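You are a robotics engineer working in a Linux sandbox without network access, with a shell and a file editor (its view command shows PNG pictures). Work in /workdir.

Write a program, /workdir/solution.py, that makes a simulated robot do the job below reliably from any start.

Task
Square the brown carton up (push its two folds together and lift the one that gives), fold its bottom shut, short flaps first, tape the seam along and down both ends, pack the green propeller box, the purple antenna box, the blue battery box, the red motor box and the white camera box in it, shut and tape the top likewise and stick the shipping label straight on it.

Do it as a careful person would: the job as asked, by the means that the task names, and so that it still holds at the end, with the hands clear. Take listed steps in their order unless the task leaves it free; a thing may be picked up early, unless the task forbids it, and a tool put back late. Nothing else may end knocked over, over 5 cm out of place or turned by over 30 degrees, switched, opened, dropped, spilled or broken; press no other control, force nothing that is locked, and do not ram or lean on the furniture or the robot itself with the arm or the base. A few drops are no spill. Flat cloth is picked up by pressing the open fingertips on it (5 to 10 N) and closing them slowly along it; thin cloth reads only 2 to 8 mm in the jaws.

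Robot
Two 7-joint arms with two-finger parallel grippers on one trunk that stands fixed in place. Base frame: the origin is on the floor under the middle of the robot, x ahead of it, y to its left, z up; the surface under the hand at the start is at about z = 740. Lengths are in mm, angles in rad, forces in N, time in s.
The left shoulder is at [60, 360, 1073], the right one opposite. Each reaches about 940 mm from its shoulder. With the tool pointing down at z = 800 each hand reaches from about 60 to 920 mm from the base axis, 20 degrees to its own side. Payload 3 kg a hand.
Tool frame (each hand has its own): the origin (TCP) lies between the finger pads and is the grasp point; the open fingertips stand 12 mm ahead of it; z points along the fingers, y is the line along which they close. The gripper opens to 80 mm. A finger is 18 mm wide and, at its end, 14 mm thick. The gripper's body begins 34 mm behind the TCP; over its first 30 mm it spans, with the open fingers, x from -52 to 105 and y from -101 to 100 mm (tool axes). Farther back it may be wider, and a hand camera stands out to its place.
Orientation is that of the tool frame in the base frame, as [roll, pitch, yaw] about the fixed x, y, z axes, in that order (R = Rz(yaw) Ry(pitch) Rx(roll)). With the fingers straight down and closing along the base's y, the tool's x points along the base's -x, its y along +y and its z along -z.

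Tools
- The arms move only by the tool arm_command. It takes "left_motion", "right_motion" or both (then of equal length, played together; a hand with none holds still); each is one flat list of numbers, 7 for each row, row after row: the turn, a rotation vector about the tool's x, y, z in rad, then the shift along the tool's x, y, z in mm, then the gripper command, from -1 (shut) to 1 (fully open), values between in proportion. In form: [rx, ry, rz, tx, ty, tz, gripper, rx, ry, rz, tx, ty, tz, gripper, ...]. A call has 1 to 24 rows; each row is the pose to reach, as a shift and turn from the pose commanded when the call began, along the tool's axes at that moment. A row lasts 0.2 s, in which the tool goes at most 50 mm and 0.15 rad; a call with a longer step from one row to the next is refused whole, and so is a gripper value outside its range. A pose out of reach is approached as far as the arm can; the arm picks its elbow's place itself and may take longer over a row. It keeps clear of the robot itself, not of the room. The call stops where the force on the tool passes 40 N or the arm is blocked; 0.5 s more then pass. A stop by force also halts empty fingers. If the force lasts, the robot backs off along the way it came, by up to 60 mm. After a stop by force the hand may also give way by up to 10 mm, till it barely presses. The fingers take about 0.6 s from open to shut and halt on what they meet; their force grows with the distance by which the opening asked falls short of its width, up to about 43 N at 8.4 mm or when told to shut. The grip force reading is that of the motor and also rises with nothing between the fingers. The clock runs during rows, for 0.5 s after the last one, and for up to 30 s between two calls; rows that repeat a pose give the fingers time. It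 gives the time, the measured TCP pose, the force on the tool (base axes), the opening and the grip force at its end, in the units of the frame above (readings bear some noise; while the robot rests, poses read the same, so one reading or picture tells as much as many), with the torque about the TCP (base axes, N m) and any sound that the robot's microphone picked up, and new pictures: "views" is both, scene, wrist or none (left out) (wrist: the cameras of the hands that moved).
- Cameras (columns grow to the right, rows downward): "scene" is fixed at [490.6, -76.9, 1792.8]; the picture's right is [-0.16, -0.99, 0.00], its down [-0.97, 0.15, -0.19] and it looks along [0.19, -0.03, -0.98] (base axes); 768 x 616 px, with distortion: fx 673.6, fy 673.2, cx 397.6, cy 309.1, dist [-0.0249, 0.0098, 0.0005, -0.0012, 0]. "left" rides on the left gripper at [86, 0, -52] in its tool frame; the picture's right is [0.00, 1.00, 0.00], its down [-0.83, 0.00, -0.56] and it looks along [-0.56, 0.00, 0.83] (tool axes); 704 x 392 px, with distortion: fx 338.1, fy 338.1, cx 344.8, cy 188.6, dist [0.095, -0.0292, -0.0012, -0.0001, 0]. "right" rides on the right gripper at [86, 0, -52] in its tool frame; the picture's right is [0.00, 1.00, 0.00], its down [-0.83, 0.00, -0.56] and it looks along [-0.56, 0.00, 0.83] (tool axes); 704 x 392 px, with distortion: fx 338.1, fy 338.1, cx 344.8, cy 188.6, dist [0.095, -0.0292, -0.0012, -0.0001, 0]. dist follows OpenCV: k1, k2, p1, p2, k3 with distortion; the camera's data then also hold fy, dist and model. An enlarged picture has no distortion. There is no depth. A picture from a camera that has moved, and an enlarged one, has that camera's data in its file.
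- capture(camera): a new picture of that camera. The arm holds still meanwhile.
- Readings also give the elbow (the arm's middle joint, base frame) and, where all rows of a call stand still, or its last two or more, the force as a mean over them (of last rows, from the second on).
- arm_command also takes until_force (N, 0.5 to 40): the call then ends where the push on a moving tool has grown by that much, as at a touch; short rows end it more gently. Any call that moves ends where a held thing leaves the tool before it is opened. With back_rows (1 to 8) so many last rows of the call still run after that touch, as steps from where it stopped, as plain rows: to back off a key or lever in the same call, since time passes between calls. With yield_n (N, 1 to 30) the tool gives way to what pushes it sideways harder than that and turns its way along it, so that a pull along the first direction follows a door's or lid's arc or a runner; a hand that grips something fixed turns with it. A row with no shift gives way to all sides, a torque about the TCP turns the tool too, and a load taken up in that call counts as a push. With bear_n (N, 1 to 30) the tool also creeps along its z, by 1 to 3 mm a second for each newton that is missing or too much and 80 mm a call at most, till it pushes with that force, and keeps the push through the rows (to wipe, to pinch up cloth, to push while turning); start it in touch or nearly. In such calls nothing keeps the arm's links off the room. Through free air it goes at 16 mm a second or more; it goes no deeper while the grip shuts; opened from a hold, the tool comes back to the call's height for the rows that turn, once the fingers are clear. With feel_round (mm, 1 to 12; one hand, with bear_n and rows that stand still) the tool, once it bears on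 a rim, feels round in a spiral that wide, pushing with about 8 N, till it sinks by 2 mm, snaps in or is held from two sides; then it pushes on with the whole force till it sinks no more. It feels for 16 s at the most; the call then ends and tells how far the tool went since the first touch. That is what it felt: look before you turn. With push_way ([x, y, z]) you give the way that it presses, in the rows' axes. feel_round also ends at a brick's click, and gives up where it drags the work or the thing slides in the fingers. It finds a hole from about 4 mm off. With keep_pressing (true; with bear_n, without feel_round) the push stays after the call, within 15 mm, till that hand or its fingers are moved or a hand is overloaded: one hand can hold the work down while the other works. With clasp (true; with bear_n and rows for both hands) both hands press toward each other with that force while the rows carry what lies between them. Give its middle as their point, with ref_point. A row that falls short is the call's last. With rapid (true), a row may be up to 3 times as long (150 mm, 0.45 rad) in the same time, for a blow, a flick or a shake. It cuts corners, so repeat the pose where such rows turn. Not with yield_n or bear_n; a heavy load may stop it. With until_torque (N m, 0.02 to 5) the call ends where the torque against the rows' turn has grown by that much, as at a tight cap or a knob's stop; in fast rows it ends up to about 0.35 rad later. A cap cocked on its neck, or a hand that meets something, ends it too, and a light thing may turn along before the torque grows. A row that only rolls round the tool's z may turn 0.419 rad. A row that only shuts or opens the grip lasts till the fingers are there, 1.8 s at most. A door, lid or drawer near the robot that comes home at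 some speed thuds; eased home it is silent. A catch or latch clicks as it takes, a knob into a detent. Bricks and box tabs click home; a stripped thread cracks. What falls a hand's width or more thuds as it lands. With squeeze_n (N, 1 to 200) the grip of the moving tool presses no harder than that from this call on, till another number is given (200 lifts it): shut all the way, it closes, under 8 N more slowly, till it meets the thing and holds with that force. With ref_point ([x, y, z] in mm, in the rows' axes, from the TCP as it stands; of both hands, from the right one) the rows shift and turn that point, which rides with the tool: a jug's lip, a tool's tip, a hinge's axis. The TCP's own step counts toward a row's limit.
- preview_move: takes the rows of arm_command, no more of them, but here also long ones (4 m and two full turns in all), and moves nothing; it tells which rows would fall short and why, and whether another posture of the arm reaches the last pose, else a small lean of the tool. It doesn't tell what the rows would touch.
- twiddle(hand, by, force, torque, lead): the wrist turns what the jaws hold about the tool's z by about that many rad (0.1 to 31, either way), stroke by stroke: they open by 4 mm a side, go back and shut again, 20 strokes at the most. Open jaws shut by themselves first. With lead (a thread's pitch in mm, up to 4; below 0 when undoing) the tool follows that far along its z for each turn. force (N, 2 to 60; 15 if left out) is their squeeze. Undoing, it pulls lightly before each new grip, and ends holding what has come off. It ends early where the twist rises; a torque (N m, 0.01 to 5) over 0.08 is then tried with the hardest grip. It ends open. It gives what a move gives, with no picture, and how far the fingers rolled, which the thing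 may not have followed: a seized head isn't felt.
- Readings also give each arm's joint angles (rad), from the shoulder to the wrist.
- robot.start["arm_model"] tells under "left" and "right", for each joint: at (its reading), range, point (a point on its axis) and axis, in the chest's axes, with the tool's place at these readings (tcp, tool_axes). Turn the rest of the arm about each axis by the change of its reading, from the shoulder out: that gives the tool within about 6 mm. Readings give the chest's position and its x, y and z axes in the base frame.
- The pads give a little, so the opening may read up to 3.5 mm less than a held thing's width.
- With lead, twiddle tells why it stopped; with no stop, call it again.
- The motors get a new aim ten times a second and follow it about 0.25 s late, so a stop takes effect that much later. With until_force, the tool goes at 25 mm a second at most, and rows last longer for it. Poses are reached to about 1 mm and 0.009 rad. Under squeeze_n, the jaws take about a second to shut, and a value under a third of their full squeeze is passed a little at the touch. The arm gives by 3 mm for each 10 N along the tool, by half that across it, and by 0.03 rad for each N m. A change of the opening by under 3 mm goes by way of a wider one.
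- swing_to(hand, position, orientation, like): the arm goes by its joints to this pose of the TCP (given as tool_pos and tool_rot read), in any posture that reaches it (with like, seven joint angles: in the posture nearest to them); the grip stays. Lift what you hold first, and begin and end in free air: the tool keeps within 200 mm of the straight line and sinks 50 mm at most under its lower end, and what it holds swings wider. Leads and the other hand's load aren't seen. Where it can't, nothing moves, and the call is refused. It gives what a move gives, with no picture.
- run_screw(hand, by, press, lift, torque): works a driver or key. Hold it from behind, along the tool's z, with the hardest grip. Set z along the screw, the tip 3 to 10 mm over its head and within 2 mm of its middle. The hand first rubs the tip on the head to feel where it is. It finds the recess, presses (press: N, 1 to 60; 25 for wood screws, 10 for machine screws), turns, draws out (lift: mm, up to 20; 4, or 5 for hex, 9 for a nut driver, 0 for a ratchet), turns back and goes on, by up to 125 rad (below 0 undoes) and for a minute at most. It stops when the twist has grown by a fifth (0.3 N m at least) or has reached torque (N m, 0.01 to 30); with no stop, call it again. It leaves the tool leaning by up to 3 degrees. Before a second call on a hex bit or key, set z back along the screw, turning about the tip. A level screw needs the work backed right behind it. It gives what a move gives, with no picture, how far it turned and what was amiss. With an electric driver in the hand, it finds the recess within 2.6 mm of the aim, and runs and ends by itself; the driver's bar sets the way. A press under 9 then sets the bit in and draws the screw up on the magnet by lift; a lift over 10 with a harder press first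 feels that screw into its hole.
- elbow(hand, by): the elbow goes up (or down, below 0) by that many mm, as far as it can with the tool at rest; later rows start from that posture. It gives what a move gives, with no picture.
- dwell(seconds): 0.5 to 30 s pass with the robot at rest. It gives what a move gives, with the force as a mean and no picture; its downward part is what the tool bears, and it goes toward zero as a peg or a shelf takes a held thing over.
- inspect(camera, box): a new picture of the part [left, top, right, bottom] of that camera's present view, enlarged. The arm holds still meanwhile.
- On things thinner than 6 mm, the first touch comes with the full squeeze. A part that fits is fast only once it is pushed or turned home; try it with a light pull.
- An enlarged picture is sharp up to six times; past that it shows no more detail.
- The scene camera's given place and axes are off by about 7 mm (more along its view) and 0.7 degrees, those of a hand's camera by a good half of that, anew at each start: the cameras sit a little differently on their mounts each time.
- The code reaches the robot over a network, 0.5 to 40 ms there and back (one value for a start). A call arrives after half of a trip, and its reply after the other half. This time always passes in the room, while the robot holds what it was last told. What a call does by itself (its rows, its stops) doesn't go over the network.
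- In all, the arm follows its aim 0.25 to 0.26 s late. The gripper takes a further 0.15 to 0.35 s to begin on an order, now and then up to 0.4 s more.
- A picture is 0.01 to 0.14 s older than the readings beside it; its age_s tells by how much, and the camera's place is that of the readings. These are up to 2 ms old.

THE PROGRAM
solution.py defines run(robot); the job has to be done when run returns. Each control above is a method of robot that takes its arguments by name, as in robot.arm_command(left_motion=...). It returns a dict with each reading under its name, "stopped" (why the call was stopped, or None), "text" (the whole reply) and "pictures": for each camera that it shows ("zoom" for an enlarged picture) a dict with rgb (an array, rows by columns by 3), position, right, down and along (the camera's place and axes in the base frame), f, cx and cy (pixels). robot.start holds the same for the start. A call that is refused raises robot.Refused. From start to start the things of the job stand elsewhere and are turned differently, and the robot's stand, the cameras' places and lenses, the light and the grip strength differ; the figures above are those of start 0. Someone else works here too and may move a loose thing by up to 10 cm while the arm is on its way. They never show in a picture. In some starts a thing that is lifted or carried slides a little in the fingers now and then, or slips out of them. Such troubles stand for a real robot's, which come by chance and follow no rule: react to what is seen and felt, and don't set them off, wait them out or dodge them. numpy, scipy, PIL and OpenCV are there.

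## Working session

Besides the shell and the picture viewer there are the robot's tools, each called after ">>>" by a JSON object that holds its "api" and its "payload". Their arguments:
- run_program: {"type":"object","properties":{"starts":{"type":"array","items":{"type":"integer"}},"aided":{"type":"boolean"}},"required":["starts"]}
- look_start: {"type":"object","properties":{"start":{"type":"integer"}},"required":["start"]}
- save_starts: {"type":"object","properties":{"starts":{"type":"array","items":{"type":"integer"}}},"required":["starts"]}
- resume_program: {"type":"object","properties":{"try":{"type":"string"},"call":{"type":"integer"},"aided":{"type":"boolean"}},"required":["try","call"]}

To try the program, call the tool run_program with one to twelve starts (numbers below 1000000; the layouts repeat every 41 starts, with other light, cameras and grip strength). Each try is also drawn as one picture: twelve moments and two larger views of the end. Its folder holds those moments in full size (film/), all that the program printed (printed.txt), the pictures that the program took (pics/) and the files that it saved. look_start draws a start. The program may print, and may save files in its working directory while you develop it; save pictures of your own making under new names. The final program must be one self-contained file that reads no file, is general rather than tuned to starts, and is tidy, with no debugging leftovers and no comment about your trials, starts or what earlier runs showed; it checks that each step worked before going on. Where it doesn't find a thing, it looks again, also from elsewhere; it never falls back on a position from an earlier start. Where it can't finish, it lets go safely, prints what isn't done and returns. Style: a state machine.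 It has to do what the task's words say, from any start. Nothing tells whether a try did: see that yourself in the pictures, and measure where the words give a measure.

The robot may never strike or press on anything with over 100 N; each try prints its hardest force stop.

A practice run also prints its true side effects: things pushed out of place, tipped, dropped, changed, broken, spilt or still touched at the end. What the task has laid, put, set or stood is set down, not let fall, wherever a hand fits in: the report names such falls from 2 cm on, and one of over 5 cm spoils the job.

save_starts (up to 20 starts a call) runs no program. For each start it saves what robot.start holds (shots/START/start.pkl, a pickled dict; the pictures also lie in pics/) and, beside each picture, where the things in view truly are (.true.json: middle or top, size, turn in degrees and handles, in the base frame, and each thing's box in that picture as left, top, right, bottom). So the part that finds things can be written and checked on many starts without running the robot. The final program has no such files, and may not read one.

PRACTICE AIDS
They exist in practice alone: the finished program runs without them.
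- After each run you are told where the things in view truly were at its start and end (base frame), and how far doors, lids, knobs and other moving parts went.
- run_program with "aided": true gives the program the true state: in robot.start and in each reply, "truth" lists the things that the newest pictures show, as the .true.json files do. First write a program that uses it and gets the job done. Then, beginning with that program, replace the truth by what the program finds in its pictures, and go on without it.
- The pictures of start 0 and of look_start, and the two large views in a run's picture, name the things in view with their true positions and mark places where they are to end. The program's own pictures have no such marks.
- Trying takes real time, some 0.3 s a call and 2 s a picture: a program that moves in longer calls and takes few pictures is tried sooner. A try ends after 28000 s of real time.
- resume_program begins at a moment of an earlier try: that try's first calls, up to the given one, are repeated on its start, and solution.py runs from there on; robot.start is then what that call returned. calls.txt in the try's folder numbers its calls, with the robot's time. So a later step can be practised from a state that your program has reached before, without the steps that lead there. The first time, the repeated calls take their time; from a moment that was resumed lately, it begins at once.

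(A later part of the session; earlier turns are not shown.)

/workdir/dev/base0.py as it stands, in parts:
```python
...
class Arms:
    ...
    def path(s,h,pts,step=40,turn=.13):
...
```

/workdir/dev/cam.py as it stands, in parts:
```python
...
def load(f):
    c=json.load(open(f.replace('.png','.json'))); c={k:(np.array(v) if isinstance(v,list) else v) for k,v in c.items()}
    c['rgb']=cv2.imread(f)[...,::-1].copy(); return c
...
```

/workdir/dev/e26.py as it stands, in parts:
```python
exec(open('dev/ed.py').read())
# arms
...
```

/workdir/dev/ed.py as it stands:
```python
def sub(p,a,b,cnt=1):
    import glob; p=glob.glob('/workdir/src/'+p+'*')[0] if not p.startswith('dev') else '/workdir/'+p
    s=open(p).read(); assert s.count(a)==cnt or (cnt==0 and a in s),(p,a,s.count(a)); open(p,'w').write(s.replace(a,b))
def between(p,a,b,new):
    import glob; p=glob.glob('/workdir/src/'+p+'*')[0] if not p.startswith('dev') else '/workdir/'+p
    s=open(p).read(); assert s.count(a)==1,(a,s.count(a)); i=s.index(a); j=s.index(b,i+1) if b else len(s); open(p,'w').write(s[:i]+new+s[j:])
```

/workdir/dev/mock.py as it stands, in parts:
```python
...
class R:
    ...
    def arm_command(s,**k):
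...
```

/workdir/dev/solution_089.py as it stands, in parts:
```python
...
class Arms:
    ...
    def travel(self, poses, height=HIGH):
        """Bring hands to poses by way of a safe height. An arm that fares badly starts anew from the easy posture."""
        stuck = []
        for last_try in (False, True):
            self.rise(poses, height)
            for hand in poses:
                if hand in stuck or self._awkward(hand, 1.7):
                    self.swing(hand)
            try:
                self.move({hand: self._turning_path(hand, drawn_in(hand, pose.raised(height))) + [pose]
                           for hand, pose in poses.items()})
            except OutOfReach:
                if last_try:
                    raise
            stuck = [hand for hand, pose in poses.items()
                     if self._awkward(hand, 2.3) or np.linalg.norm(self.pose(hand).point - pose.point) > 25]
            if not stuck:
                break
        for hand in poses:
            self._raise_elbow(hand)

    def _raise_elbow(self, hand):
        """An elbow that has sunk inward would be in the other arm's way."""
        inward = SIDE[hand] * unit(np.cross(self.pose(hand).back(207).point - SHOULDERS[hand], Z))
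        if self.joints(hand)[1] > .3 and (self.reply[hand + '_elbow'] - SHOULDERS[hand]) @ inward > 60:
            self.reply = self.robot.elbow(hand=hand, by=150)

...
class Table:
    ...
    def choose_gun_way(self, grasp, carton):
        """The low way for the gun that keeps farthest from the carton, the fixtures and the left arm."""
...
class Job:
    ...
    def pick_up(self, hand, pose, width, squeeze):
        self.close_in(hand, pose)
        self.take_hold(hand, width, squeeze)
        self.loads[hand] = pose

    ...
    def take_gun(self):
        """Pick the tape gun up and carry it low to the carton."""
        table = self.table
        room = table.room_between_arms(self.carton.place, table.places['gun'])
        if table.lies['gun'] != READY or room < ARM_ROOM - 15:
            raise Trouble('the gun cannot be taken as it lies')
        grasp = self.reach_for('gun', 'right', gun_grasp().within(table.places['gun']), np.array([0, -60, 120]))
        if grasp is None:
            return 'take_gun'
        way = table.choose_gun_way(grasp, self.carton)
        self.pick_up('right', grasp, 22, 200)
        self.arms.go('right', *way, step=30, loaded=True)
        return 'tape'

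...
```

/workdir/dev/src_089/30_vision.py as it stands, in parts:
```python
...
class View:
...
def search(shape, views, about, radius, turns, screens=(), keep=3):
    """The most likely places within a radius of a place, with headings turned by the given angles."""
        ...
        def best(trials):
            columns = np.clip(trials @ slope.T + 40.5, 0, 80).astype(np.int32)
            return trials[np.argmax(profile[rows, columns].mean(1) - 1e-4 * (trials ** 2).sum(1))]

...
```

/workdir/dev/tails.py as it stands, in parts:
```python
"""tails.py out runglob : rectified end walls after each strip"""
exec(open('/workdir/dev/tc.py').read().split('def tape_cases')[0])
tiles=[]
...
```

```bash
cd /workdir && cat > dev/elb.py <<'EOF'
import pickle,glob,re,sys,numpy as np
from scipy.spatial.transform import Rotation as R
S=pickle.load(open(sorted(glob.glob('/workdir/shots/*/start.pkl'))[0],'rb'))
M=S['arm_model']
def fk(h,q):
    m=M[h]; pts=np.array(m['point']+[m['tcp']],float); ax=np.array(m['axis']+m['tool_axes'],float)
    for i in range(7):
        r=R.from_rotvec(ax[i]/np.linalg.norm(ax[i])*(q[i]-m['at'][i])); o=pts[i].copy()
        pts[i+1:]=o+r.apply(pts[i+1:]-o); ax[i+1:]=r.apply(ax[i+1:])
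    return pts+np.array(S['chest position']),ax
def seg(a,b,n=6): return np.linspace(a,b,n)
def gap(ql,qr):
    pl,al=fk('left',ql); pr,ar=fk('right',qr)
    L=np.vstack([seg(pl[3],pl[4]),seg(pl[4]-60*al[5],pl[4]+60*al[5]),seg(pl[4],pl[7]-207*al[9]),seg(pl[7]-207*al[9],pl[7]-60*al[9])])
    U=np.vstack([seg(pr[1],pr[2]),seg(pr[2],pr[3]),seg(pr[3]-60*ar[3],pr[3]+60*ar[3])])
    return np.linalg.norm(L[:,None]-U,axis=-1).min()
def inward(h,q):
    p,a=fk(h,q); w=p[7]-207*a[9]-p[0]; n=np.cross(w,[0,0,1]); n*=(1 if h=='left' else -1)/np.linalg.norm(n)
    up=np.cross(n,w); up/=np.linalg.norm(up); up*=np.sign(up[2]); e=p[3]-p[0]
    return e@n,e@up
if __name__=='__main__':
    ql=[-1.616, -0.84, 2.431, 1.623, 0.492, 0.869, 1.19]; qr=[0.115, 1.206, -0.515, 1.04, 0.754, 0.71, -0.492]
    print(np.round(fk('left',ql)[0]),np.round(fk('right',qr)[0]),sep='\n')
    print('blocked gap',gap(ql,qr),inward('right',qr),'before',gap(ql,[0.08,1.26,-0.78,0.83,0.95,0.99,-0.55]),inward('right',[0.08,1.26,-0.78,0.83,0.95,0.99,-0.55]))
    for lg in sorted(sum((glob.glob('/workdir/runs/%s*/log.txt'%g) for g in sys.argv[1:]),[])):
        q={}; best=[]
        for l in open(lg):
            f=re.findall(r'\| ([LR]) \[.*?\] F\[.*?\] o\S+ q(\[.*?\])',l)
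            for h,x in f: q[h]=eval(x)
            if f and len(q)==2: best.append((round(gap(q['L'],q['R'])),re.sub(r':\d+','',l.split('|')[0])[:60],np.round(inward('right',q['R'])).tolist()))
        print(lg.split('/')[-2],min(best))
EOF
python dev/elb.py 080 081 082 083 087 | awk 'NR<=17{print;next}{print | "sort -t\\( -k2 -n | head -24"}'
```

```text
[[  60.  360. 1073.]
 [  60.  360. 1073.]
 [  71.  125. 1284.]
 [ 126.   86. 1237.]
 [ 390. -145. 1060.]
 [ 390. -145. 1060.]
 [ 471. -194.  959.]
 [ 483. -187.  860.]]
[[  60. -360. 1073.]
 [  60. -360. 1073.]
 [ 353. -326. 1186.]
 [ 383. -364. 1119.]
 [ 735. -466.  978.]
 [ 735. -466.  978.]
 [ 843. -512.  904.]
 [ 876. -513.  810.]]
blocked gap 129.54933894973274 (np.float64(60.35310421437086), np.float64(74.04910883790934)) before 162.78567330603255 (np.float64(55.210143352074844), np.float64(37.40382762161713))
081_start238 (113, '460 t809  fold_longs ', [78.0, 210.0])
087_start265 (116, '506 t956  fold_longs ', [82.0, 191.0])
083_start247 (117, '446 t840  fold_longs ', [88.0, 188.0])
083_start272 (118, '546 t1003  fold_longs ', [88.0, 202.0])
087_start282 (119, '473 t852  fold_longs ', [67.0, 204.0])
087_start280 (128, '375 t690  fold_longs ', [70.0, 203.0])
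087_start283 (128, '425 t761  fold_longs ', [82.0, 195.0])
087_start255 (133, '398 t731  fold_longs ', [45.0, 201.0])
080_start111 (134, '121 t241  take_gun>pick_up>close_in ', [63.0, 73.0])
082_start127 (134, '628 t1121  fold_longs ', [70.0, 196.0])
083_start246 (138, '394 t730  fold_longs ', [57.0, 198.0])
087_start251 (138, '459 t842  let_go>withdraw ', [78.0, 218.0])
083_start258 (139, '410 t758  fold_longs ', [92.0, 188.0])
083_start263 (140, '435 t776  fold_longs ', [78.0, 193.0])
082_start147 (143, '515 t921  fold_longs ', [61.0, 201.0])
082_start152 (143, '135 t228  take_gun>pick_up>close_in ', [72.0, 66.0])
081_start243 (144, '428 t754  fold_longs ', [93.0, 198.0])
080_start102 (145, '162 t323  fold_longs ', [48.0, 134.0])
083_start276 (146, '424 t777  fold_longs ', [82.0, 189.0])
081_start213 (149, '376 t672  fold_longs ', [39.0, 224.0])
081_start218 (152, '358 t659  fold_longs ', [83.0, 185.0])
081_start220 (153, '486 t860  fold_longs ', [65.0, 197.0])
087_start285 (153, '412 t779  fold_longs ', [75.0, 184.0])
087_start262 (154, '421 t754  fold_longs ', [72.0, 191.0])
```

```bash
cd /workdir && cat > /tmp/e2.py <<'EOF'
import sys; sys.path.insert(0,'/workdir/dev')
from elb import *
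from collections import Counter
C=Counter(); old=Counter()
for lg in sorted(sum((glob.glob('/workdir/runs/%s*/log.txt'%g) for g in ['080','081','082','083','087']),[])):
    for l in open(lg):
        head=l.split('|')[0]
        if ' elbow ' in head: old[re.sub(r':\d+','',head.split()[-1])]+=1; continue
        if not re.search(r'travel:\d+ $',head): continue
        for h,x in re.findall(r'\| ([LR]) \[.*?\] F\[.*?\] o\S+ q(\[.*?\])',l):
            q=eval(x); i,u=inward({'L':'left','R':'right'}[h],q)
            if q[1]>.85 and 25<i<=60: C[h,re.sub(r':\d+','',head.split()[-1]),q[1]>1]+=1
for k,v in old.most_common(): print('old',k,v)
for k,v in C.most_common(): print(k,v)
EOF
python /tmp/e2.py
```

```text
old take_gun>reach_for>travel>travel 60
old flip>carry>travel>travel 18
old peel>reach_for>travel>travel 15
old slide>travel>travel 10
old rub>travel>travel 9
old stick>travel>travel 8
old fold_longs>close>travel>travel 8
old slide>locate_carton>pictures_from>travel>travel 3
old survey>locate_carton>pictures_from>travel>travel 2
old assess>locate_carton>pictures_from>travel>travel 2
old clear>make>set_down>travel>travel 2
old check_tape>pictures_from>travel>travel 1
old fetch_gun>make>find>look_for>pictures_from>travel>travel 1
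old pack>travel>travel 1
('R', 'fold_longs>travel>travel', True) 34
('R', 'fold_longs>close>travel>travel', True) 17
('L', 'peel>reach_for>travel>travel', False) 4
('R', 'take_gun>reach_for>travel>travel', True) 2
('R', 'fold_longs>travel>travel', False) 2
('R', 'fold_longs>close>travel>travel', False) 2
('L', 'clear>make>set_down>travel>travel', True) 1
('L', 'clear>make>reach_for>travel>travel', True) 1
```

```bash
cd /workdir && grep -n "^BOXES" -A3 src/*.py; grep -n "^def grasps" -A28 src/40_paths.py; grep -n "def top_of" -A4 src/*.py; grep -n "^HALF_LONG\|^TABLE\|^CARD\|^WALL\|^FLAP\|^HEIGHT" src/*.py; grep -h "pack:[0-9]* " runs/087_start25[15]/log.txt | cut -c1-150 | head -44; ls dev
```

```text
src/20_shapes.py:10:BOXES = {'green': (104, 36, 24), 'purple': (88, 28, 26), 'blue': (72, 38, 32),
src/20_shapes.py-11-         'red': (44, 44, 34), 'white': (40, 40, 32)}
src/20_shapes.py-12-LABEL_HEIGHT = TABLE + 75
src/20_shapes.py-13-# The tape gun in its own frame: the nose along +x, the side plate at -z.
378:def grasps(hand, place, size, pitches, rolls, at_end=False):
379-    """Ways to take a box, each with a measure of its awkwardness.
380-
381-    At its end, a box is held by the top edge and hangs low once the hand is upright.
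382-    """
383-    for quarter, pitch, roll in itertools.product(range(4), pitches, rolls):
384-        along, across = size[:2] if quarter % 2 == 0 else size[1::-1]
385-        if across > 50:
386-            continue
387-        turned = place.moved(turn=90 * quarter)
388-        axes = turned.axes @ rot(X, roll) @ downward(0, pitch)
389-        if at_end:
390-            pose = Pose(turned(along / 2, 0, TABLE + size[2]) + axes @ [4, 0, 1], axes, across + 24)
391-        else:
392-            pose = Pose(turned(z=TABLE + size[2] - 1), axes, across + 24)
393-        if within_reach(hand, pose):
394-            yield pose, abs(pitch) / 6 + abs(roll) + abs(wrap(turned.yaw + 90 * SIDE[hand])) / 60
395-
396-
397-def presses(hand, place, tops):
398-    """Ways to set an edge of the shut fingers on a thing, each with a measure of its awkwardness."""
399-    for top, azimuth, pitch in itertools.product(tops, range(-180, 180, 30), (-20, 20, -32, 32, 45)):
400-        pose = fingertip(place(*top), downward(azimuth, pitch), 4, -9 * np.sign(pitch))
401-        if within_reach(hand, pose):
402-            yield pose, abs(top[0]) / 2 + abs(pitch) / 6 + abs(wrap(azimuth + 90 * SIDE[hand])) / 60
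src/40_paths.py:271:def top_of(attitude):
src/40_paths.py-272-    return MIDDLE[attitude] + LONG_HINGE + CARD / 2
src/40_paths.py-273-
src/40_paths.py-274-
src/40_paths.py-275-def catching_pose(attitude, angle, off=0.0, up=0.0):
src/10_geometry.py:28:TABLE = 740.0
src/20_shapes.py:4:CARD = 3.6                      # thickness of the card
src/20_shapes.py:5:HALF_LONG, HALF_SHORT = 106.8, 76.8     # from the carton's middle to the middle of a wall
src/20_shapes.py:6:FLAP = 75.0
246 t447  pack:2463 | L [504.4, 286.2, 824.5] F[0.2, -0.3, -0.8] o34.9 q[-0.54, 0.33, 0.52, 2.49, -1.95, 0.14, -1.3]
252 t460  pack:2468 | L [597.8, -67.5, 922.5] F[-0.4, 0.1, 0.0] o34.9 q[0.25, 0.65, 0.51, 1.62, -0.36, 0.97, 1.41]
253 t465  pack:2469 | L [597.7, -70.6, 811.1] F[0.2, -0.3, 2.2] o34.9 q[0.32, 0.83, 0.42, 1.61, -0.43, 0.8, 1.46]
255 t469  pack:2476 | L [598.1, -69.0, 981.1] F[0.2, 0.3, -0.1] o41.0 q[0.25, 0.57, 0.52, 1.58, -0.31, 1.08, 1.38]
267 t484  pack:2463 | L [703.9, 202.7, 829.4] F[0.0, 0.0, 0.6] o26.9 q[-0.21, 0.71, 0.41, 1.81, 0.37, 0.65, 1.37]
272 t490  pack:2468 | L [566.4, -28.1, 920.8] F[-1.2, -0.5, 1.2] o26.9 q[0.17, 0.5, 0.53, 1.86, -0.33, 0.86, 1.39]
273 t495  pack:2469 | L [568.1, -29.2, 813.6] F[-0.4, 0.8, 1.9] o26.9 q[0.23, 0.7, 0.44, 1.83, -0.45, 0.71, 1.46]
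275 t498  pack:2476 | L [568.8, -28.7, 982.5] F[0.4, -0.6, -0.8] o33.0 q[0.14, 0.43, 0.58, 1.8, -0.28, 1.0, 1.36]
287 t514  pack:2463 | L [576.0, 385.1, 832.4] F[0.2, 0.7, -2.8] o37.5 q[-0.44, 0.36, 0.37, 2.33, -0.28, 0.49, 0.15]
292 t520  pack:2468 | L [552.2, -36.4, 922.7] F[-0.1, -0.6, 0.2] o37.5 q[0.05, 0.53, 0.7, 1.87, -0.43, 0.89, 1.47]
293 t525  pack:2469 | L [553.6, -34.7, 813.7] F[-0.1, 1.2, 0.0] o37.5 q[0.15, 0.72, 0.55, 1.86, -0.56, 0.72, 1.54]
295 t528  pack:2476 | L [552.3, -36.0, 982.1] F[0.5, -0.9, -0.8] o42.6 q[0.03, 0.44, 0.72, 1.84, -0.34, 1.0, 1.41]
308 t546  pack:2463 | L [594.9, 188.8, 834.0] F[0.1, 0.0, -0.3] o42.9 q[-0.65, 0.73, 0.96, 2.11, -0.88, 0.78, -1.2]
313 t554  pack:2468 | L [588.0, -73.0, 921.3] F[-0.8, -0.4, -0.2] o42.9 q[0.14, 0.69, 0.66, 1.63, -0.48, 1.0, 1.49]
314 t559  pack:2469 | L [589.4, -73.7, 818.0] F[-0.7, 0.3, 1.1] o42.9 q[0.2, 0.85, 0.57, 1.62, -0.58, 0.84, 1.54] STOP stopped in row 22 (left hand): 
316 t563  pack:2476 | L [587.7, -74.1, 983.6] F[0.9, -0.1, -1.4] o48.7 q[0.13, 0.61, 0.7, 1.58, -0.43, 1.12, 1.46]
328 t579  pack:2463 | L [760.2, 54.1, 829.8] F[-0.5, -0.2, -0.1] o39.5 q[-0.04, 1.17, 0.77, 1.11, -0.78, 1.15, -0.77]
333 t585  pack:2468 | L [547.6, -101.3, 922.5] F[0.4, -1.0, -0.1] o39.5 q[-0.1, 0.91, 1.1, 1.66, -0.88, 1.15, -1.41]
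334 t590  pack:2469 | L [549.4, -102.8, 812.8] F[-0.1, 0.7, 1.2] o39.5 q[-0.02, 1.06, 0.96, 1.64, -1.0, 1.0, -1.35]
336 t593  pack:2476 | L [547.5, -102.4, 983.0] F[0.8, -0.1, 0.0] o44.3 q[-0.12, 0.83, 1.16, 1.62, -0.8, 1.23, -1.44]
269 t495  pack:2463 | L [334.9, 63.0, 825.2] F[0.3, -0.3, -0.3] o34.4 q[0.16, 0.18, 0.6, 2.66, -1.56, 0.38, -0.92]
275 t505  pack:2468 | L [595.8, -163.9, 922.0] F[-0.4, 1.1, 0.5] o34.4 q[0.6, 0.81, 0.25, 1.26, -0.2, 1.09, 1.34]
276 t510  pack:2469 | L [592.7, -163.9, 812.5] F[0.4, 0.5, 1.2] o34.4 q[0.6, 0.97, 0.25, 1.28, -0.25, 0.92, 1.36] STOP stopped in row 23 (left hand): 
278 t514  pack:2476 | L [595.4, -164.8, 981.4] F[-0.1, -0.1, -0.3] o41.7 q[0.6, 0.76, 0.27, 1.19, -0.2, 1.22, 1.33]
290 t530  pack:2463 | L [358.5, 234.9, 828.2] F[0.0, -1.2, 0.0] o26.6 q[0.14, -0.02, 0.21, 2.88, 1.36, 0.47, 0.62]
295 t538  pack:2468 | L [567.0, -119.0, 922.6] F[-0.1, -0.5, -0.4] o26.6 q[0.38, 0.67, 0.47, 1.57, -0.34, 0.99, 1.4]
296 t543  pack:2469 | L [564.8, -119.7, 814.2] F[0.6, 0.4, 1.7] o26.6 q[0.43, 0.83, 0.39, 1.57, -0.4, 0.82, 1.44]
298 t547  pack:2476 | L [564.4, -119.8, 981.7] F[0.6, -0.3, 1.1] o33.2 q[0.38, 0.59, 0.48, 1.53, -0.3, 1.1, 1.38]
310 t563  pack:2463 | L [456.8, 171.1, 830.7] F[-0.1, 0.5, -0.7] o37.8 q[-0.13, 0.22, 0.52, 2.59, -0.31, 0.38, 0.68]
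315 t569  pack:2468 | L [552.0, -126.7, 922.0] F[-0.2, -0.1, -0.9] o37.8 q[0.26, 0.7, 0.64, 1.59, -0.48, 1.01, 1.51]
316 t574  pack:2469 | L [554.6, -127.8, 812.2] F[-1.0, 0.8, 1.4] o37.8 q[0.34, 0.88, 0.53, 1.57, -0.55, 0.86, 1.55]
318 t578  pack:2476 | L [554.2, -128.7, 981.2] F[0.0, 0.1, 0.0] o42.7 q[0.25, 0.64, 0.68, 1.53, -0.43, 1.12, 1.48]
331 t596  pack:2463 | L [461.6, 271.5, 832.1] F[-0.3, 0.3, 0.0] o42.7 q[-1.25, 0.67, 1.3, 2.58, -1.14, 0.72, -1.35]
337 t607  pack:2468 | L [589.1, -166.5, 921.2] F[0.1, -0.4, 0.7] o42.7 q[0.48, 0.84, 0.45, 1.27, -0.37, 1.12, 1.42]
338 t612  pack:2469 | L [584.9, -166.0, 817.7] F[-0.1, -0.5, 1.6] o42.7 q[0.5, 0.98, 0.4, 1.3, -0.4, 0.95, 1.43] STOP stopped in row 22 (left hand): t
340 t616  pack:2476 | L [585.7, -166.6, 981.2] F[0.6, -1.5, -0.2] o48.8 q[0.5, 0.76, 0.44, 1.23, -0.31, 1.22, 1.39]
352 t633  pack:2463 | L [543.3, 75.5, 831.8] F[0.7, -0.4, 0.4] o40.6 q[-0.1, 0.5, 0.59, 2.22, -0.73, 0.46, -0.68]
357 t640  pack:2468 | L [541.7, -186.4, 921.5] F[0.1, 0.2, -0.1] o40.6 q[0.27, 0.92, 0.84, 1.36, -0.7, 1.17, -1.5]
358 t645  pack:2469 | L [543.8, -190.8, 815.0] F[0.2, -0.2, 1.5] o40.6 q[0.33, 1.07, 0.74, 1.34, -0.76, 1.02, -1.47] STOP stopped in row 22 (left hand
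360 t649  pack:2476 | L [542.9, -189.1, 982.1] F[0.4, 0.7, 0.8] o44.9 q[0.29, 0.84, 0.84, 1.3, -0.62, 1.26, -1.54]
E.pkl
base0.py
build.py
cal
cam.py
cl.sh
cleared.pkl
data.py
e1.py
e10.py
e11.py
e12.py
e13.py
e14.py
e15.py
e16.py
e17.py
e18.py
e19.py
e2.py
e20.py
e21.py
e22.py
e23.py
e24.py
e25.py
e26.py
e27.py
e3.py
e4.py
e5.py
e6.py
e7.py
e8.py
e9.py
ed.py
elb.py
ew.py
geo1.py
geo2.py
gm.py
gn.py
gs.py
jl.py
k1.py
k10.py
k11.py
k2.py
k3.py
k4.py
k5.py
k6.py
k7.py
k8.py
k9.py
kin.py
lay.pkl
lg.sh
lib.py
m0.png
m1.png
m2.png
m3.png
m4.png
mk.py
mock.py
mockset.py
mont.py
mv.py
mv2.py
near.py
nw.py
o1.txt
o2.txt
p1.py
p2.py
p3.py
p4.py
p5.py
pic.py
pl.py
pr.sh
q.sh
rv.py
s.sh
sh.sh
solution_089.py
sp.py
sp2.py
spots.pkl
src_081
src_083
src_089
t1.py
t2.py
t3.py
t4.py
t5.py
tab.py
tails.py
tc.py
tc2.py
tp.py
tr.sh
v.png
v2.png
wrap.py
x1.py
x2.py
x3.py
x4.py
x5.py
x6.py
```

```bash
cd /workdir && grep -c "leant\|hardest press" runs/08[0-8]*/log.txt | grep -v ":0"; grep -h "leant" runs/08[0-8]*/log.txt | cut -c1-400 | head; cat > /tmp/e3.py <<'EOF'
import sys; sys.path.insert(0,'/workdir/dev')
from elb import *
out=[]; trig=[]
for lg in sorted(sum((glob.glob('/workdir/runs/%s*/log.txt'%g) for g in ['080','081','082','083','087']),[])):
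    q={}; best={}; last=None
    for l in open(lg):
        f=re.findall(r'\| ([LR]) \[.*?\] F\[.*?\] o\S+ q(\[.*?\])',l)
        head=re.sub(r':\d+','',l.split('|')[0])
        if 'take_gun>pick_up' in head and last and 'reach_for' in last: trig.append(round(inward('right',q['R'])[0]))
        for h,x in f: q[h]=eval(x)
        if f: last=head
        for st in ('take_gun>pick','put_gun',' tape'):
            if f and st in head: best[st]=min(best.get(st,(999,)),(round(gap(q['L'],q['R'])),round(inward('right',q['R'])[0])))
    out.append((min(best.values(),default=(999,)),lg.split('/')[-2],best))
for o in sorted(out)[:12]: print(o[1:])
print(sorted(trig))
EOF
python /tmp/e3.py
```

```text
runs/080_start90/log.txt:11
260 t498  tape:2252 | (l F[0.0, 1.0, 19.0]) | R [269.0, -307.9, 1015.7] F[9.4, -1.6, -0.5] o27.8 q[-0.95, -0.38, 0.32, 2.92, 0.88, 1.92, -0.77] TEXT the right upper arm leant on something, up to 15 N
261 t498  tape:2256 | (l F[1.0, 1.0, 19.0]) | R [269.8, -307.4, 1013.1] F[4.7, -0.5, -2.5] o27.6 q[-0.95, -0.37, 0.32, 2.92, 0.89, 1.91, -0.79] TEXT the right upper arm leant on something, up to 10 N
262 t500  tape:2257>roll:2218 | (l F[1.0, 1.0, 19.0]) | R [274.3, -304.0, 1012.6] F[-0.6, -0.2, -3.7] o26.8 q[-0.94, -0.37, 0.33, 2.92, 0.91, 1.9, -0.8] TEXT the right upper arm leant on something, up to 6 N
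363 t688  tape:2252 | R [270.2, -305.8, 1017.0] F[12.1, 0.7, 5.9] o33.0 q[-1.12, -0.4, 0.51, 2.9, 0.91, 1.98, -0.78] TEXT the right upper arm leant on something, up to 17 N // heard: snap
364 t688  tape:2256 | R [272.5, -304.8, 1013.6] F[10.8, -0.8, 4.1] o33.0 q[-1.12, -0.39, 0.52, 2.9, 0.91, 1.96, -0.8] TEXT the right upper arm leant on something, up to 15 N
365 t689  tape:2257>roll:2218 | R [277.1, -301.2, 1013.4] F[4.6, -0.2, -1.4] o32.5 q[-1.1, -0.39, 0.52, 2.9, 0.94, 1.96, -0.82] TEXT the right upper arm leant on something, up to 11 N
366 t690  let_go:1997>withdraw:1979 | L [505.6, -110.5, 958.1] F[0.5, 0.6, 0.0] o49.9 q[-0.35, 1.03, 1.24, 2.33, 0.13, -0.57, 1.99] | (r F[4.0, -0.0, -2.0]) TEXT the right upper arm leant on something, up to 5 N
367 t691  let_go:1997>withdraw:1979 | R [279.3, -326.3, 1025.4] F[4.3, 1.3, -2.3] o31.4 q[-1.14, -0.37, 0.47, 2.85, 0.87, 1.99, -0.81] TEXT the right upper arm leant on something, up to 15 N
368 t692  let_go:1997>leave:1988>travel:1334>rise:1307 | L [506.7, -110.7, 1107.6] F[0.8, 0.1, -0.6] o49.9 q[-0.55, 0.74, 1.61, 2.26, 0.74, -0.35, 1.72] | (r F[4.0, 0.0, -3.0]) TEXT the right upper arm leant on something, up to 4 N
369 t697 swing_to let_go:1997>leave:1988>travel:1337>swing:1362 | L [500.0, 480.3, 1160.1] F[-0.2, 0.7, 1.6] o49.9 q[-0.29, -0.33, 0.02, 2.19, 0.01, 1.28, -1.32] | (r F[5.0, -0.0, -3.0]) TEXT the right upper arm leant on something, up to 4 N
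('080_start111', {'take_gun>pick': (134, 63), ' tape': (235, 15)})
('081_start238', {'take_gun>pick': (135, 47), ' tape': (213, -49), 'put_gun': (315, 55)})
('083_start272', {'take_gun>pick': (141, 54), ' tape': (207, -14), 'put_gun': (336, 66)})
('082_start152', {'take_gun>pick': (143, 72), ' tape': (199, 21), 'put_gun': (414, -26)})
('081_start213', {'take_gun>pick': (163, 41), ' tape': (229, -68), 'put_gun': (360, 43)})
('087_start266', {'take_gun>pick': (163, 69), ' tape': (223, -2), 'put_gun': (328, 86)})
('087_start280', {'take_gun>pick': (167, 55), ' tape': (224, -13), 'put_gun': (360, 60)})
('080_start99', {'take_gun>pick': (168, 31), ' tape': (216, -28)})
('081_start218', {'take_gun>pick': (171, 36), ' tape': (214, -39), 'put_gun': (390, 40)})
('080_start120', {'take_gun>pick': (172, 42)})
('083_start263', {'take_gun>pick': (176, 41), ' tape': (227, -27), 'put_gun': (358, 71)})
('080_start102', {'take_gun>pick': (179, 49), ' tape': (237, -19)})
[-88, -86, -68, -67, -58, -48, -46, -44, -44, -38, -36, -29, -28, -23, -22, -22, -22, -22, -14, 0, 4, 5, 5, 9, 10, 11, 14, 14, 16, 16, 17, 17, 17, 17, 20, 20, 20, 21, 22, 23, 24, 24, 24, 26, 26, 28, 28, 30, 30, 31, 31, 31, 32, 33, 33, 33, 33, 33, 33, 33, 34, 35, 35, 35, 36, 36, 36, 37, 38, 38, 38, 38, 38, 40, 40, 40, 41, 41, 42, 42, 42, 43, 43, 43, 43, 44, 44, 44, 44, 45, 45, 45, 45, 46, 46, 46, 47, 47, 48, 49, 49, 50, 51, 51, 51, 52, 53, 53, 53, 55, 55, 56, 56, 57, 57, 57, 58, 58, 62, 63, 63, 64, 66, 67, 68, 70, 71, 72, 73, 75, 76, 79]
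```

```bash
cd /workdir && for r in 081_start238 083_start272 080_start111; do echo $r; grep -h "take_gun" runs/$r/log.txt | grep -v capture | sed -E 's/:[0-9]+//g; s/\(l F[^)]*\) \| //; s/F\[[^]]*\] //' | cut -c1-170; grep -B1 "STATE take_gun" runs/$r/log.txt | grep "| L" | cut -c1-170; done
cat > solution.py <<'EOF'
import numpy as np
from scipy.spatial.transform import Rotation as R
def show(t,s):
    print(t,s['time'],s['right_tool_pos'],s['right_joint angles'],s['right_elbow'],s['left_elbow'],s['left_contact_force'],[l for l in s['text'].split('\n') if not l.startswith(('left_','right_','chest','time','right joints','left joints'))])
def run(robot):
    s=robot.start; show('start',s)
    for k in range(2):
        s=robot.elbow(hand='right',by=150); show('elbow',s)
    for goal in ([876,-510,803],[879,-510,793],[887,-510,771]):
        A=R.from_euler('xyz',s['right_tool_rot']).as_matrix(); d=(np.array(goal)-s['right_tool_pos'])@A
        s=robot.arm_command(right_motion=[float(x) for k in (1,2,3) for x in (0,0,0,*(d*k/3),.5)],until_force=12); show('go',s)
EOF
```

```text
081_start238
STATE take_gun call 158 t 266
159 t267  take_gun>reach_for>travel>travel>rise | R [681.1, -346.8, 1109.6] o6.7 q[-0.34, 0.66, 0.12, 1.2, 0.82, 2.01, 0.97]
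160 t272  take_gun>reach_for>travel>travel | R [727.1, -623.7, 887.6] o60.3 q[-0.41, 0.62, 0.03, 1.76, 0.27, 0.47, -0.64]
162 t273  take_gun>pick_up>close_in | R [712.4, -565.7, 802.3] o60.3 q[-0.35, 0.71, 0.06, 1.88, 0.3, 0.24, -0.62]
163 t274  take_gun>pick_up>close_in | R [715.1, -564.0, 793.0] o60.3 q[-0.35, 0.74, 0.06, 1.86, 0.29, 0.24, -0.62]
164 t276  take_gun>pick_up>close_in | R [723.1, -564.1, 770.4] o60.3 q[-0.35, 0.81, 0.06, 1.81, 0.29, 0.23, -0.62]
165 t277  take_gun>pick_up>take_hold>grip | R [722.7, -564.0, 769.4] o22.1 q[-0.34, 0.81, 0.06, 1.8, 0.29, 0.24, -0.61]
166 t281  take_gun | R [593.7, -497.1, 897.6] o21.8 q[-0.8, 0.88, 0.3, 1.53, 0.73, 1.83, -0.39]
STATE take_gun call 232 t 402
233 t403  take_gun>reach_for>travel>travel>rise | R [683.2, -347.2, 1110.5] o6.7 q[-0.13, 0.68, -0.2, 1.16, 0.96, 2.1, 0.92]
234 t407  take_gun>reach_for>travel>travel | R [727.0, -625.9, 887.6] o60.5 q[-0.14, 0.65, -0.28, 1.74, 0.58, 0.54, -0.83]
236 t409  take_gun>pick_up>close_in | R [722.9, -562.7, 802.5] o60.5 q[-0.12, 0.74, -0.17, 1.81, 0.65, 0.34, -0.87]
237 t410  take_gun>pick_up>close_in | R [726.1, -564.7, 792.5] o60.5 q[-0.11, 0.78, -0.17, 1.78, 0.68, 0.34, -0.89]
238 t411  take_gun>pick_up>close_in | R [734.2, -565.5, 768.5] o60.5 q[-0.13, 0.85, -0.15, 1.72, 0.68, 0.34, -0.9]
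239 t413  take_gun>pick_up>take_hold>grip | R [734.0, -565.0, 768.6] o22.1 q[-0.12, 0.85, -0.16, 1.72, 0.67, 0.34, -0.89]
240 t417  take_gun | R [598.1, -500.1, 896.4] o22.2 q[-0.55, 0.88, -0.03, 1.47, 0.9, 1.97, -0.48]
STATE take_gun call 464 t 816
465 t817  take_gun>reach_for>travel>travel>rise | R [681.8, -344.8, 1040.6] o6.4 q[0.11, 0.83, -0.58, 1.17, 1.12, 2.18, 0.73]
466 t822  take_gun>reach_for>travel>travel | R [726.4, -625.6, 888.8] o59.5 q[0.18, 0.76, -0.67, 1.7, 0.94, 0.68, -1.02]
467 t823 elbow take_gun>reach_for>travel>travel | R [726.2, -624.9, 888.4] o59.5 q[-0.31, 0.62, -0.08, 1.76, 0.37, 0.49, -0.71] TEXT right hand OOR: row 1
469 t825  take_gun>pick_up>close_in | R [713.6, -565.0, 801.1] o59.5 q[-0.27, 0.72, -0.01, 1.87, 0.42, 0.26, -0.69]
470 t825  take_gun>pick_up>close_in | R [716.5, -564.6, 792.6] o59.5 q[-0.27, 0.74, -0.01, 1.85, 0.42, 0.25, -0.69]
471 t827  take_gun>pick_up>close_in | R [724.2, -565.0, 769.7] o59.5 q[-0.27, 0.81, -0.01, 1.79, 0.42, 0.25, -0.69]
472 t829  take_gun>pick_up>take_hold>grip | R [723.9, -564.7, 769.8] o22.2 q[-0.27, 0.81, -0.0, 1.79, 0.42, 0.25, -0.69]
473 t833  take_gun | R [563.4, -488.1, 898.3] o21.9 q[-0.72, 0.8, 0.18, 1.62, 0.74, 1.88, -0.49]
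158 t266  fold_longs:2229 | L [453.4, -256.7, 932.1] F[-1.1, 0.2, 13.9] o78.9 q[-1.45, -0.97, 2.17, 1.37, 0.68, 1.15, 1.16]
232 t402  fold_longs:2229 | L [456.9, -257.4, 931.7] F[1.3, 0.8, 9.4] o79.7 q[0.77, 0.75, 0.35, 1.37, -0.42, 1.08, 1.7]
464 t816  fold_longs:2229 | L [451.5, -266.2, 858.1] F[-1.1, 1.2, 14.6] o78.9 q[-1.57, -1.02, 2.37, 1.34, 0.6, 1.02, 1.27]
083_start272
STATE take_gun call 149 t 260
150 t261  take_gun>reach_for>travel>travel>rise | R [692.4, -334.6, 1110.6] o5.9 q[-0.11, 0.7, -0.21, 1.14, 1.0, 2.08, 0.95]
151 t266  take_gun>reach_for>travel>travel | R [760.3, -649.2, 889.4] o60.4 q[-0.16, 0.76, -0.3, 1.53, 0.62, 0.66, -0.93]
153 t270  take_gun>pick_up>close_in | R [746.0, -593.4, 803.1] o60.4 q[-0.12, 0.83, -0.24, 1.65, 0.72, 0.46, -1.01]
154 t271  take_gun>pick_up>close_in | R [750.8, -592.8, 792.1] o60.4 q[-0.11, 0.87, -0.24, 1.61, 0.71, 0.47, -0.99]
155 t273  take_gun>pick_up>close_in | R [758.7, -592.6, 768.7] o60.4 q[-0.12, 0.93, -0.23, 1.55, 0.71, 0.46, -0.98]
156 t274  take_gun>pick_up>take_hold>grip | R [758.9, -591.5, 767.8] o22.5 q[-0.12, 0.94, -0.22, 1.55, 0.71, 0.46, -0.98]
157 t278  take_gun | R [552.2, -509.2, 895.2] o22.2 q[-0.52, 0.78, -0.13, 1.64, 0.89, 1.97, -0.58]
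STATE take_gun call 230 t 413
231 t414  take_gun>reach_for>travel>travel>rise | R [698.3, -329.7, 1109.8] o5.9 q[0.04, 0.77, -0.46, 1.07, 1.15, 2.18, 0.92]
232 t419  take_gun>reach_for>travel>travel | R [758.5, -650.8, 887.0] o60.2 q[0.06, 0.85, -0.61, 1.5, 0.92, 0.78, -1.08]
233 t420 elbow take_gun>reach_for>travel>travel | R [758.0, -651.4, 887.7] o60.2 q[-0.17, 0.76, -0.3, 1.53, 0.61, 0.66, -0.94] TEXT right hand OOR: row 1
235 t425  take_gun>pick_up>close_in | R [752.3, -591.7, 803.0] o60.2 q[-0.13, 0.84, -0.21, 1.63, 0.68, 0.47, -0.98]
236 t426  take_gun>pick_up>close_in | R [754.7, -593.9, 792.1] o60.2 q[-0.14, 0.87, -0.2, 1.6, 0.68, 0.46, -0.98]
237 t428  take_gun>pick_up>close_in | R [761.5, -594.0, 770.8] o60.2 q[-0.16, 0.93, -0.19, 1.55, 0.68, 0.45, -0.98]
238 t429  take_gun>pick_up>take_hold>grip | R [761.7, -593.4, 769.8] o22.2 q[-0.16, 0.93, -0.19, 1.55, 0.68, 0.45, -0.99]
239 t433  take_gun | R [559.2, -510.4, 895.4] o22.2 q[-0.54, 0.8, -0.09, 1.61, 0.87, 1.97, -0.57]
STATE take_gun call 309 t 562
310 t562  take_gun>reach_for>travel>travel>rise | R [702.0, -329.5, 1108.4] o5.9 q[-0.0, 0.78, -0.41, 1.04, 1.13, 2.17, 0.94]
311 t567  take_gun>reach_for>travel>travel | R [754.2, -652.2, 889.4] o60.3 q[0.0, 0.81, -0.53, 1.53, 0.83, 0.73, -1.05]
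312 t568 elbow take_gun>reach_for>travel>travel | R [753.8, -652.3, 889.0] o60.3 q[-0.26, 0.73, -0.19, 1.56, 0.51, 0.62, -0.89] TEXT right hand OOR: row 1
314 t573  take_gun>pick_up>close_in | R [752.0, -594.4, 802.7] o60.3 q[-0.22, 0.83, -0.12, 1.64, 0.56, 0.44, -0.91]
315 t574  take_gun>pick_up>close_in | R [753.2, -592.8, 791.4] o60.3 q[-0.23, 0.85, -0.11, 1.62, 0.56, 0.42, -0.92]
316 t576  take_gun>pick_up>close_in | R [763.0, -591.4, 769.6] o60.3 q[-0.22, 0.92, -0.1, 1.55, 0.55, 0.42, -0.91]
317 t578  take_gun>pick_up>take_hold>grip | R [762.3, -590.1, 769.1] o22.2 q[-0.22, 0.92, -0.1, 1.56, 0.55, 0.42, -0.91]
318 t582  take_gun | R [559.5, -504.0, 895.2] o21.9 q[-0.63, 0.8, 0.03, 1.62, 0.81, 1.92, -0.54]
STATE take_gun call 550 t 1011
551 t1013  take_gun>reach_for>travel>travel>rise | R [692.3, -326.5, 1040.0] o5.4 q[0.14, 0.86, -0.61, 1.15, 1.19, 2.18, 0.76]
552 t1017  take_gun>reach_for>travel>travel | R [760.1, -649.9, 887.3] o59.8 q[0.17, 0.93, -0.78, 1.48, 1.07, 0.86, -1.12]
553 t1019 elbow take_gun>reach_for>travel>travel | R [760.0, -649.4, 886.7] o59.8 q[-0.23, 0.75, -0.22, 1.53, 0.53, 0.64, -0.89] TEXT right hand OOR: row 1
555 t1023  take_gun>pick_up>close_in | R [748.1, -596.2, 801.3] o59.8 q[-0.21, 0.83, -0.13, 1.65, 0.59, 0.43, -0.94]
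556 t1024  take_gun>pick_up>close_in | R [753.2, -594.0, 793.4] o59.8 q[-0.21, 0.85, -0.13, 1.62, 0.59, 0.42, -0.93]
557 t1026  take_gun>pick_up>close_in | R [761.2, -593.8, 771.5] o59.8 q[-0.21, 0.92, -0.12, 1.56, 0.59, 0.42, -0.93]
558 t1028  take_gun>pick_up>take_hold>grip | R [762.0, -593.8, 771.5] o21.9 q[-0.21, 0.92, -0.12, 1.56, 0.59, 0.42, -0.92]
559 t1032  take_gun | R [567.4, -509.4, 899.5] o21.9 q[-0.61, 0.83, 0.01, 1.55, 0.81, 1.97, -0.52]
149 t260  fold_longs:2281 | L [472.3, -239.8, 932.8] F[-3.0, 0.1, 12.1] o78.5 q[0.58, 0.77, 0.56, 1.41, -0.59, 1.1, 1.73]
230 t413  fold_longs:2281 | L [473.7, -242.0, 931.8] F[0.9, -1.1, 8.9] o80.0 q[1.0, 0.7, 0.0, 1.41, -0.17, 1.02, 1.54]
309 t562  fold_longs:2281 | L [470.4, -238.7, 931.9] F[-0.3, 1.0, 11.9] o80.0 q[0.93, 0.68, 0.09, 1.44, -0.23, 1.02, 1.58]
550 t1011  fold_longs:2281 | L [467.9, -248.4, 858.1] F[-0.2, -0.4, 14.2] o78.2 q[0.79, 0.84, 0.29, 1.4, -0.43, 0.95, 1.74]
080_start111
STATE take_gun call 117 t 233
118 t234  take_gun>reach_for>travel>travel>rise | R [705.7, -281.7, 1111.1] o5.5 q[0.09, 0.74, -0.42, 1.11, 1.17, 2.1, 0.97]
119 t239  take_gun>reach_for>travel>travel | R [883.2, -568.2, 889.8] o60.4 q[0.04, 1.18, -0.6, 0.88, 0.75, 0.92, -0.48]
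121 t241  take_gun>pick_up>close_in | R [874.7, -507.3, 801.6] o60.4 q[0.13, 1.22, -0.54, 1.04, 0.78, 0.72, -0.48]
122 t242  take_gun>pick_up>close_in | R [877.3, -506.3, 791.9] o60.4 q[0.12, 1.25, -0.53, 1.0, 0.78, 0.72, -0.48]
123 t243  take_gun>pick_up>close_in | R [885.1, -507.3, 769.7] o60.4 q[0.08, 1.35, -0.52, 0.86, 0.76, 0.74, -0.44]
124 t245  take_gun>pick_up>take_hold>grip | R [885.6, -507.4, 770.1] o21.8 q[0.08, 1.35, -0.52, 0.86, 0.76, 0.74, -0.44]
125 t249  take_gun | R [605.0, -408.5, 897.0] o22.1 q[-0.24, 0.78, -0.24, 1.67, 1.1, 1.92, -0.55]
117 t233  fold_longs:2186 | L [480.1, -190.2, 931.5] F[1.0, 1.0, 17.4] o79.4 q[0.44, 0.67, 0.62, 1.6, -0.6, 1.03, 1.72]
```

>>> {"api": "resume_program", "payload": {"try": "089_start316", "call": 393}}

```text
start 316: the program ran to its end; ended at 741 s after 5 calls; force stops 0; side effects: order back top is still touched; order front top is still touched; picture: runs/092_start316/film.png
truly, at the start (base frame, mm): brown carton middle [676.0, -130.0, 742.0], turned -112.0 degrees; green propeller box middle [680.0, 115.0, 752.0], turned 106.0 degrees; brown carton inside top [634.0, -113.0, 818.0], turned -112.0 degrees; purple antenna box middle [701.0, 188.0, 753.0], turned -104.0 degrees; blue battery box middle [560.0, 65.0, 756.0], turned 62.0 degrees; red motor box middle [682.0, 35.0, 757.0], turned 131.0 degrees; white camera box middle [555.0, 158.0, 756.0], turned -100.0 degrees; shipping label middle [872.0, 139.0, 815.0], turned -97.0 degrees; brown carton back bottom flap middle [538.0, -236.0, 751.0], turned to 0.0 degrees (shut 90.0, open 0.0); brown carton back wall middle [620.0, -269.0, 751.0], turned to 178.0 degrees (shut 90.0, open 0.0); folded orange t-shirt middle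 [785.0, 403.0, 792.0], turned -90.0 degrees; brown carton back top flap middle [703.0, -302.0, 751.0], turned to 0.0 degrees (shut 90.0, open 0.0); folded orange t-shirt middle [785.0, 398.0, 771.0], turned -89.0 degrees; brown carton front bottom flap middle [593.0, -97.0, 742.0], turned to 0.0 degrees (shut 90.0, open 0.0); brown carton left bottom flap middle [608.0, -70.0, 748.0], turned to 0.0 degrees (shut 90.0, open 0.0); brown carton left wall middle [687.0, -102.0, 748.0], turned to 2.0 degrees (shut 90.0, open 0.0)
truly, at the end (base frame, mm): brown carton middle [515.0, -79.0, 792.0], turned 30.0 degrees; shipping label middle [872.0, 139.0, 815.0], turned -97.0 degrees; brown carton left top flap middle [495.0, -176.0, 839.0], turned to 89.7 degrees (shut 90.0, open 0.0); red tape gun middle [927.0, -491.0, 769.0], turned -2.0 degrees; brown carton left wall middle [463.0, -197.0, 792.0], turned to 87.4 degrees (shut 90.0, open 0.0); brown carton front top flap middle [534.0, -112.0, 843.0], turned to 90.0 degrees (shut 90.0, open 0.0); brown carton back top flap middle [577.0, -176.0, 843.0], turned to 89.4 degrees (shut 90.0, open 0.0); brown carton back wall middle [596.0, -209.0, 792.0], turned to 92.6 degrees (shut 90.0, open 0.0); brown carton right top flap middle [616.0, -111.0, 839.0], turned to 89.7 degrees (shut 90.0, open 0.0); brown carton right wall middle [648.0, -91.0, 792.0], turned to 87.4 degrees (shut 90.0, open 0.0); carton leaflet middle [1028.0, -173.0, 873.0], turned -95.0 degrees
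truly, parts that move: brown carton back bottom flap turns from 90 (shut) to 0 (open) degrees: 0 at the start, 0 to 0 on the way, 0 at the end; brown carton back wall turns from 90 (shut) to 0 (open) degrees: 178 at the start, 92.6 to 178 on the way, 92.6 at the end; brown carton back top flap turns from 90 (shut) to 0 (open) degrees: 0 at the start, 0 to 89.5 on the way, 89.4 at the end; brown carton front bottom flap turns from 90 (shut) to 0 (open) degrees: 0 at the start, 0 to 0 on the way, 0 at the end; brown carton left bottom flap turns from 90 (shut) to 0 (open) degrees: 0 at the start, 0 to 0 on the way, 0 at the end; brown carton left wall turns from 90 (shut) to 0 (open) degrees: 2 at the start, 2 to 87.4 on the way, 87.4 at the end; brown carton left top flap turns from 90 (shut) to 0 (open) degrees: 89.7 at the start, 89.7 to 89.7 on the way, 89.7 at the end; brown carton front top flap turns from 90 (shut) to 0 (open) degrees: 90 at the start, 90 to 90 on the way, 90 at the end
start 731.1 [885.5, -568.8, 886.2] [0.082, 1.26, -0.778, 0.827, 0.949, 0.991, -0.545] [383.0, -391.8, 1114.6] [128.9, 83.6, 1236.0] [-1.0, 1.5, 12.7] ['taken']
elbow 732.8 [886.2, -568.9, 887.4] [-0.22, 1.119, -0.079, 0.873, 0.192, 0.841, -0.328] [372.7, -435.5, 1135.4] [128.9, 83.6, 1236.0] [-1.5, 1.1, 12.3] ['right hand out of reach, approached as far as the arm can: row 1']
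elbow 733.6 [886.1, -568.9, 886.4] [-0.218, 1.119, -0.08, 0.873, 0.195, 0.841, -0.33] [372.7, -435.5, 1135.4] [128.9, 83.6, 1236.0] [-1.3, 0.5, 12.5] ['right hand out of reach, approached as far as the arm can: row 1']
go 738.3 [875.5, -510.9, 803.9] [-0.143, 1.14, -0.073, 1.058, 0.195, 0.63, -0.281] [379.3, -411.9, 1130.4] [128.9, 83.6, 1236.0] [-2.2, 1.9, 13.6] []
go 739.4 [878.7, -509.0, 792.4] [-0.141, 1.182, -0.073, 1.009, 0.194, 0.637, -0.276] [377.7, -411.1, 1118.3] [128.9, 83.6, 1236.0] [-0.3, 0.6, 12.9] []
go 740.8 [887.0, -511.0, 770.6] [-0.148, 1.292, -0.073, 0.862, 0.187, 0.675, -0.265] [381.6, -414.0, 1084.0] [128.9, 83.6, 1236.0] [-1.5, 1.2, 13.0] []
```

```bash
cd /workdir && cp dev/solution_089.py solution.py
```

```text
(no output)
```

```bash
cd /workdir && python - <<'EOF'
exec(open('dev/ed.py').read())
sub('50','''            self._raise_elbow(hand)

    def _raise_elbow(self, hand):
        """An elbow that has sunk inward would be in the other arm's way."""''','''            self.raise_elbow(hand)

    def raise_elbow(self, hand, allowed=60):
        """An elbow that has sunk farther inward than allowed would be in the other arm's way."""''')
sub('50',"@ inward > 60:","@ inward > allowed:")
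sub('70','''        way = table.choose_gun_way(grasp, self.carton)
        self.pick_up('right', grasp, 22, 200)''','''        way = table.choose_gun_way(grasp, self.carton)
        self.arms.raise_elbow('right', allowed=20)
        self.pick_up('right', grasp, 22, 200)''')
EOF
grep -n "raise_elbow" src/*.py; python dev/build.py final; diff solution.py dev/solution_089.py; python -m pyflakes solution.py 2>&1 | head -3; python -c "print([s%41 for s in (357,361,354,336,348,362,4242,7001,15015,88888,424243,987654)])"
```

```text
src/50_arms.py:161:            self.raise_elbow(hand)
src/50_arms.py:163:    def raise_elbow(self, hand, allowed=60):
src/70_job.py:528:        self.arms.raise_elbow('right', allowed=20)
2542 lines
1397c1397
<             self.raise_elbow(hand)
---
>             self._raise_elbow(hand)
1399,1400c1399,1400
<     def raise_elbow(self, hand, allowed=60):
<         """An elbow that has sunk farther inward than allowed would be in the other arm's way."""
---
>     def _raise_elbow(self, hand):
>         """An elbow that has sunk inward would be in the other arm's way."""
1402c1402
<         if self.joints(hand)[1] > .3 and (self.reply[hand + '_elbow'] - SHOULDERS[hand]) @ inward > allowed:
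---
>         if self.joints(hand)[1] > .3 and (self.reply[hand + '_elbow'] - SHOULDERS[hand]) @ inward > 60:
2298d2297
<         self.arms.raise_elbow('right', allowed=20)
python3.13: No module named pyflakes
[29, 33, 26, 8, 20, 34, 19, 31, 9, 0, 16, 5]
```

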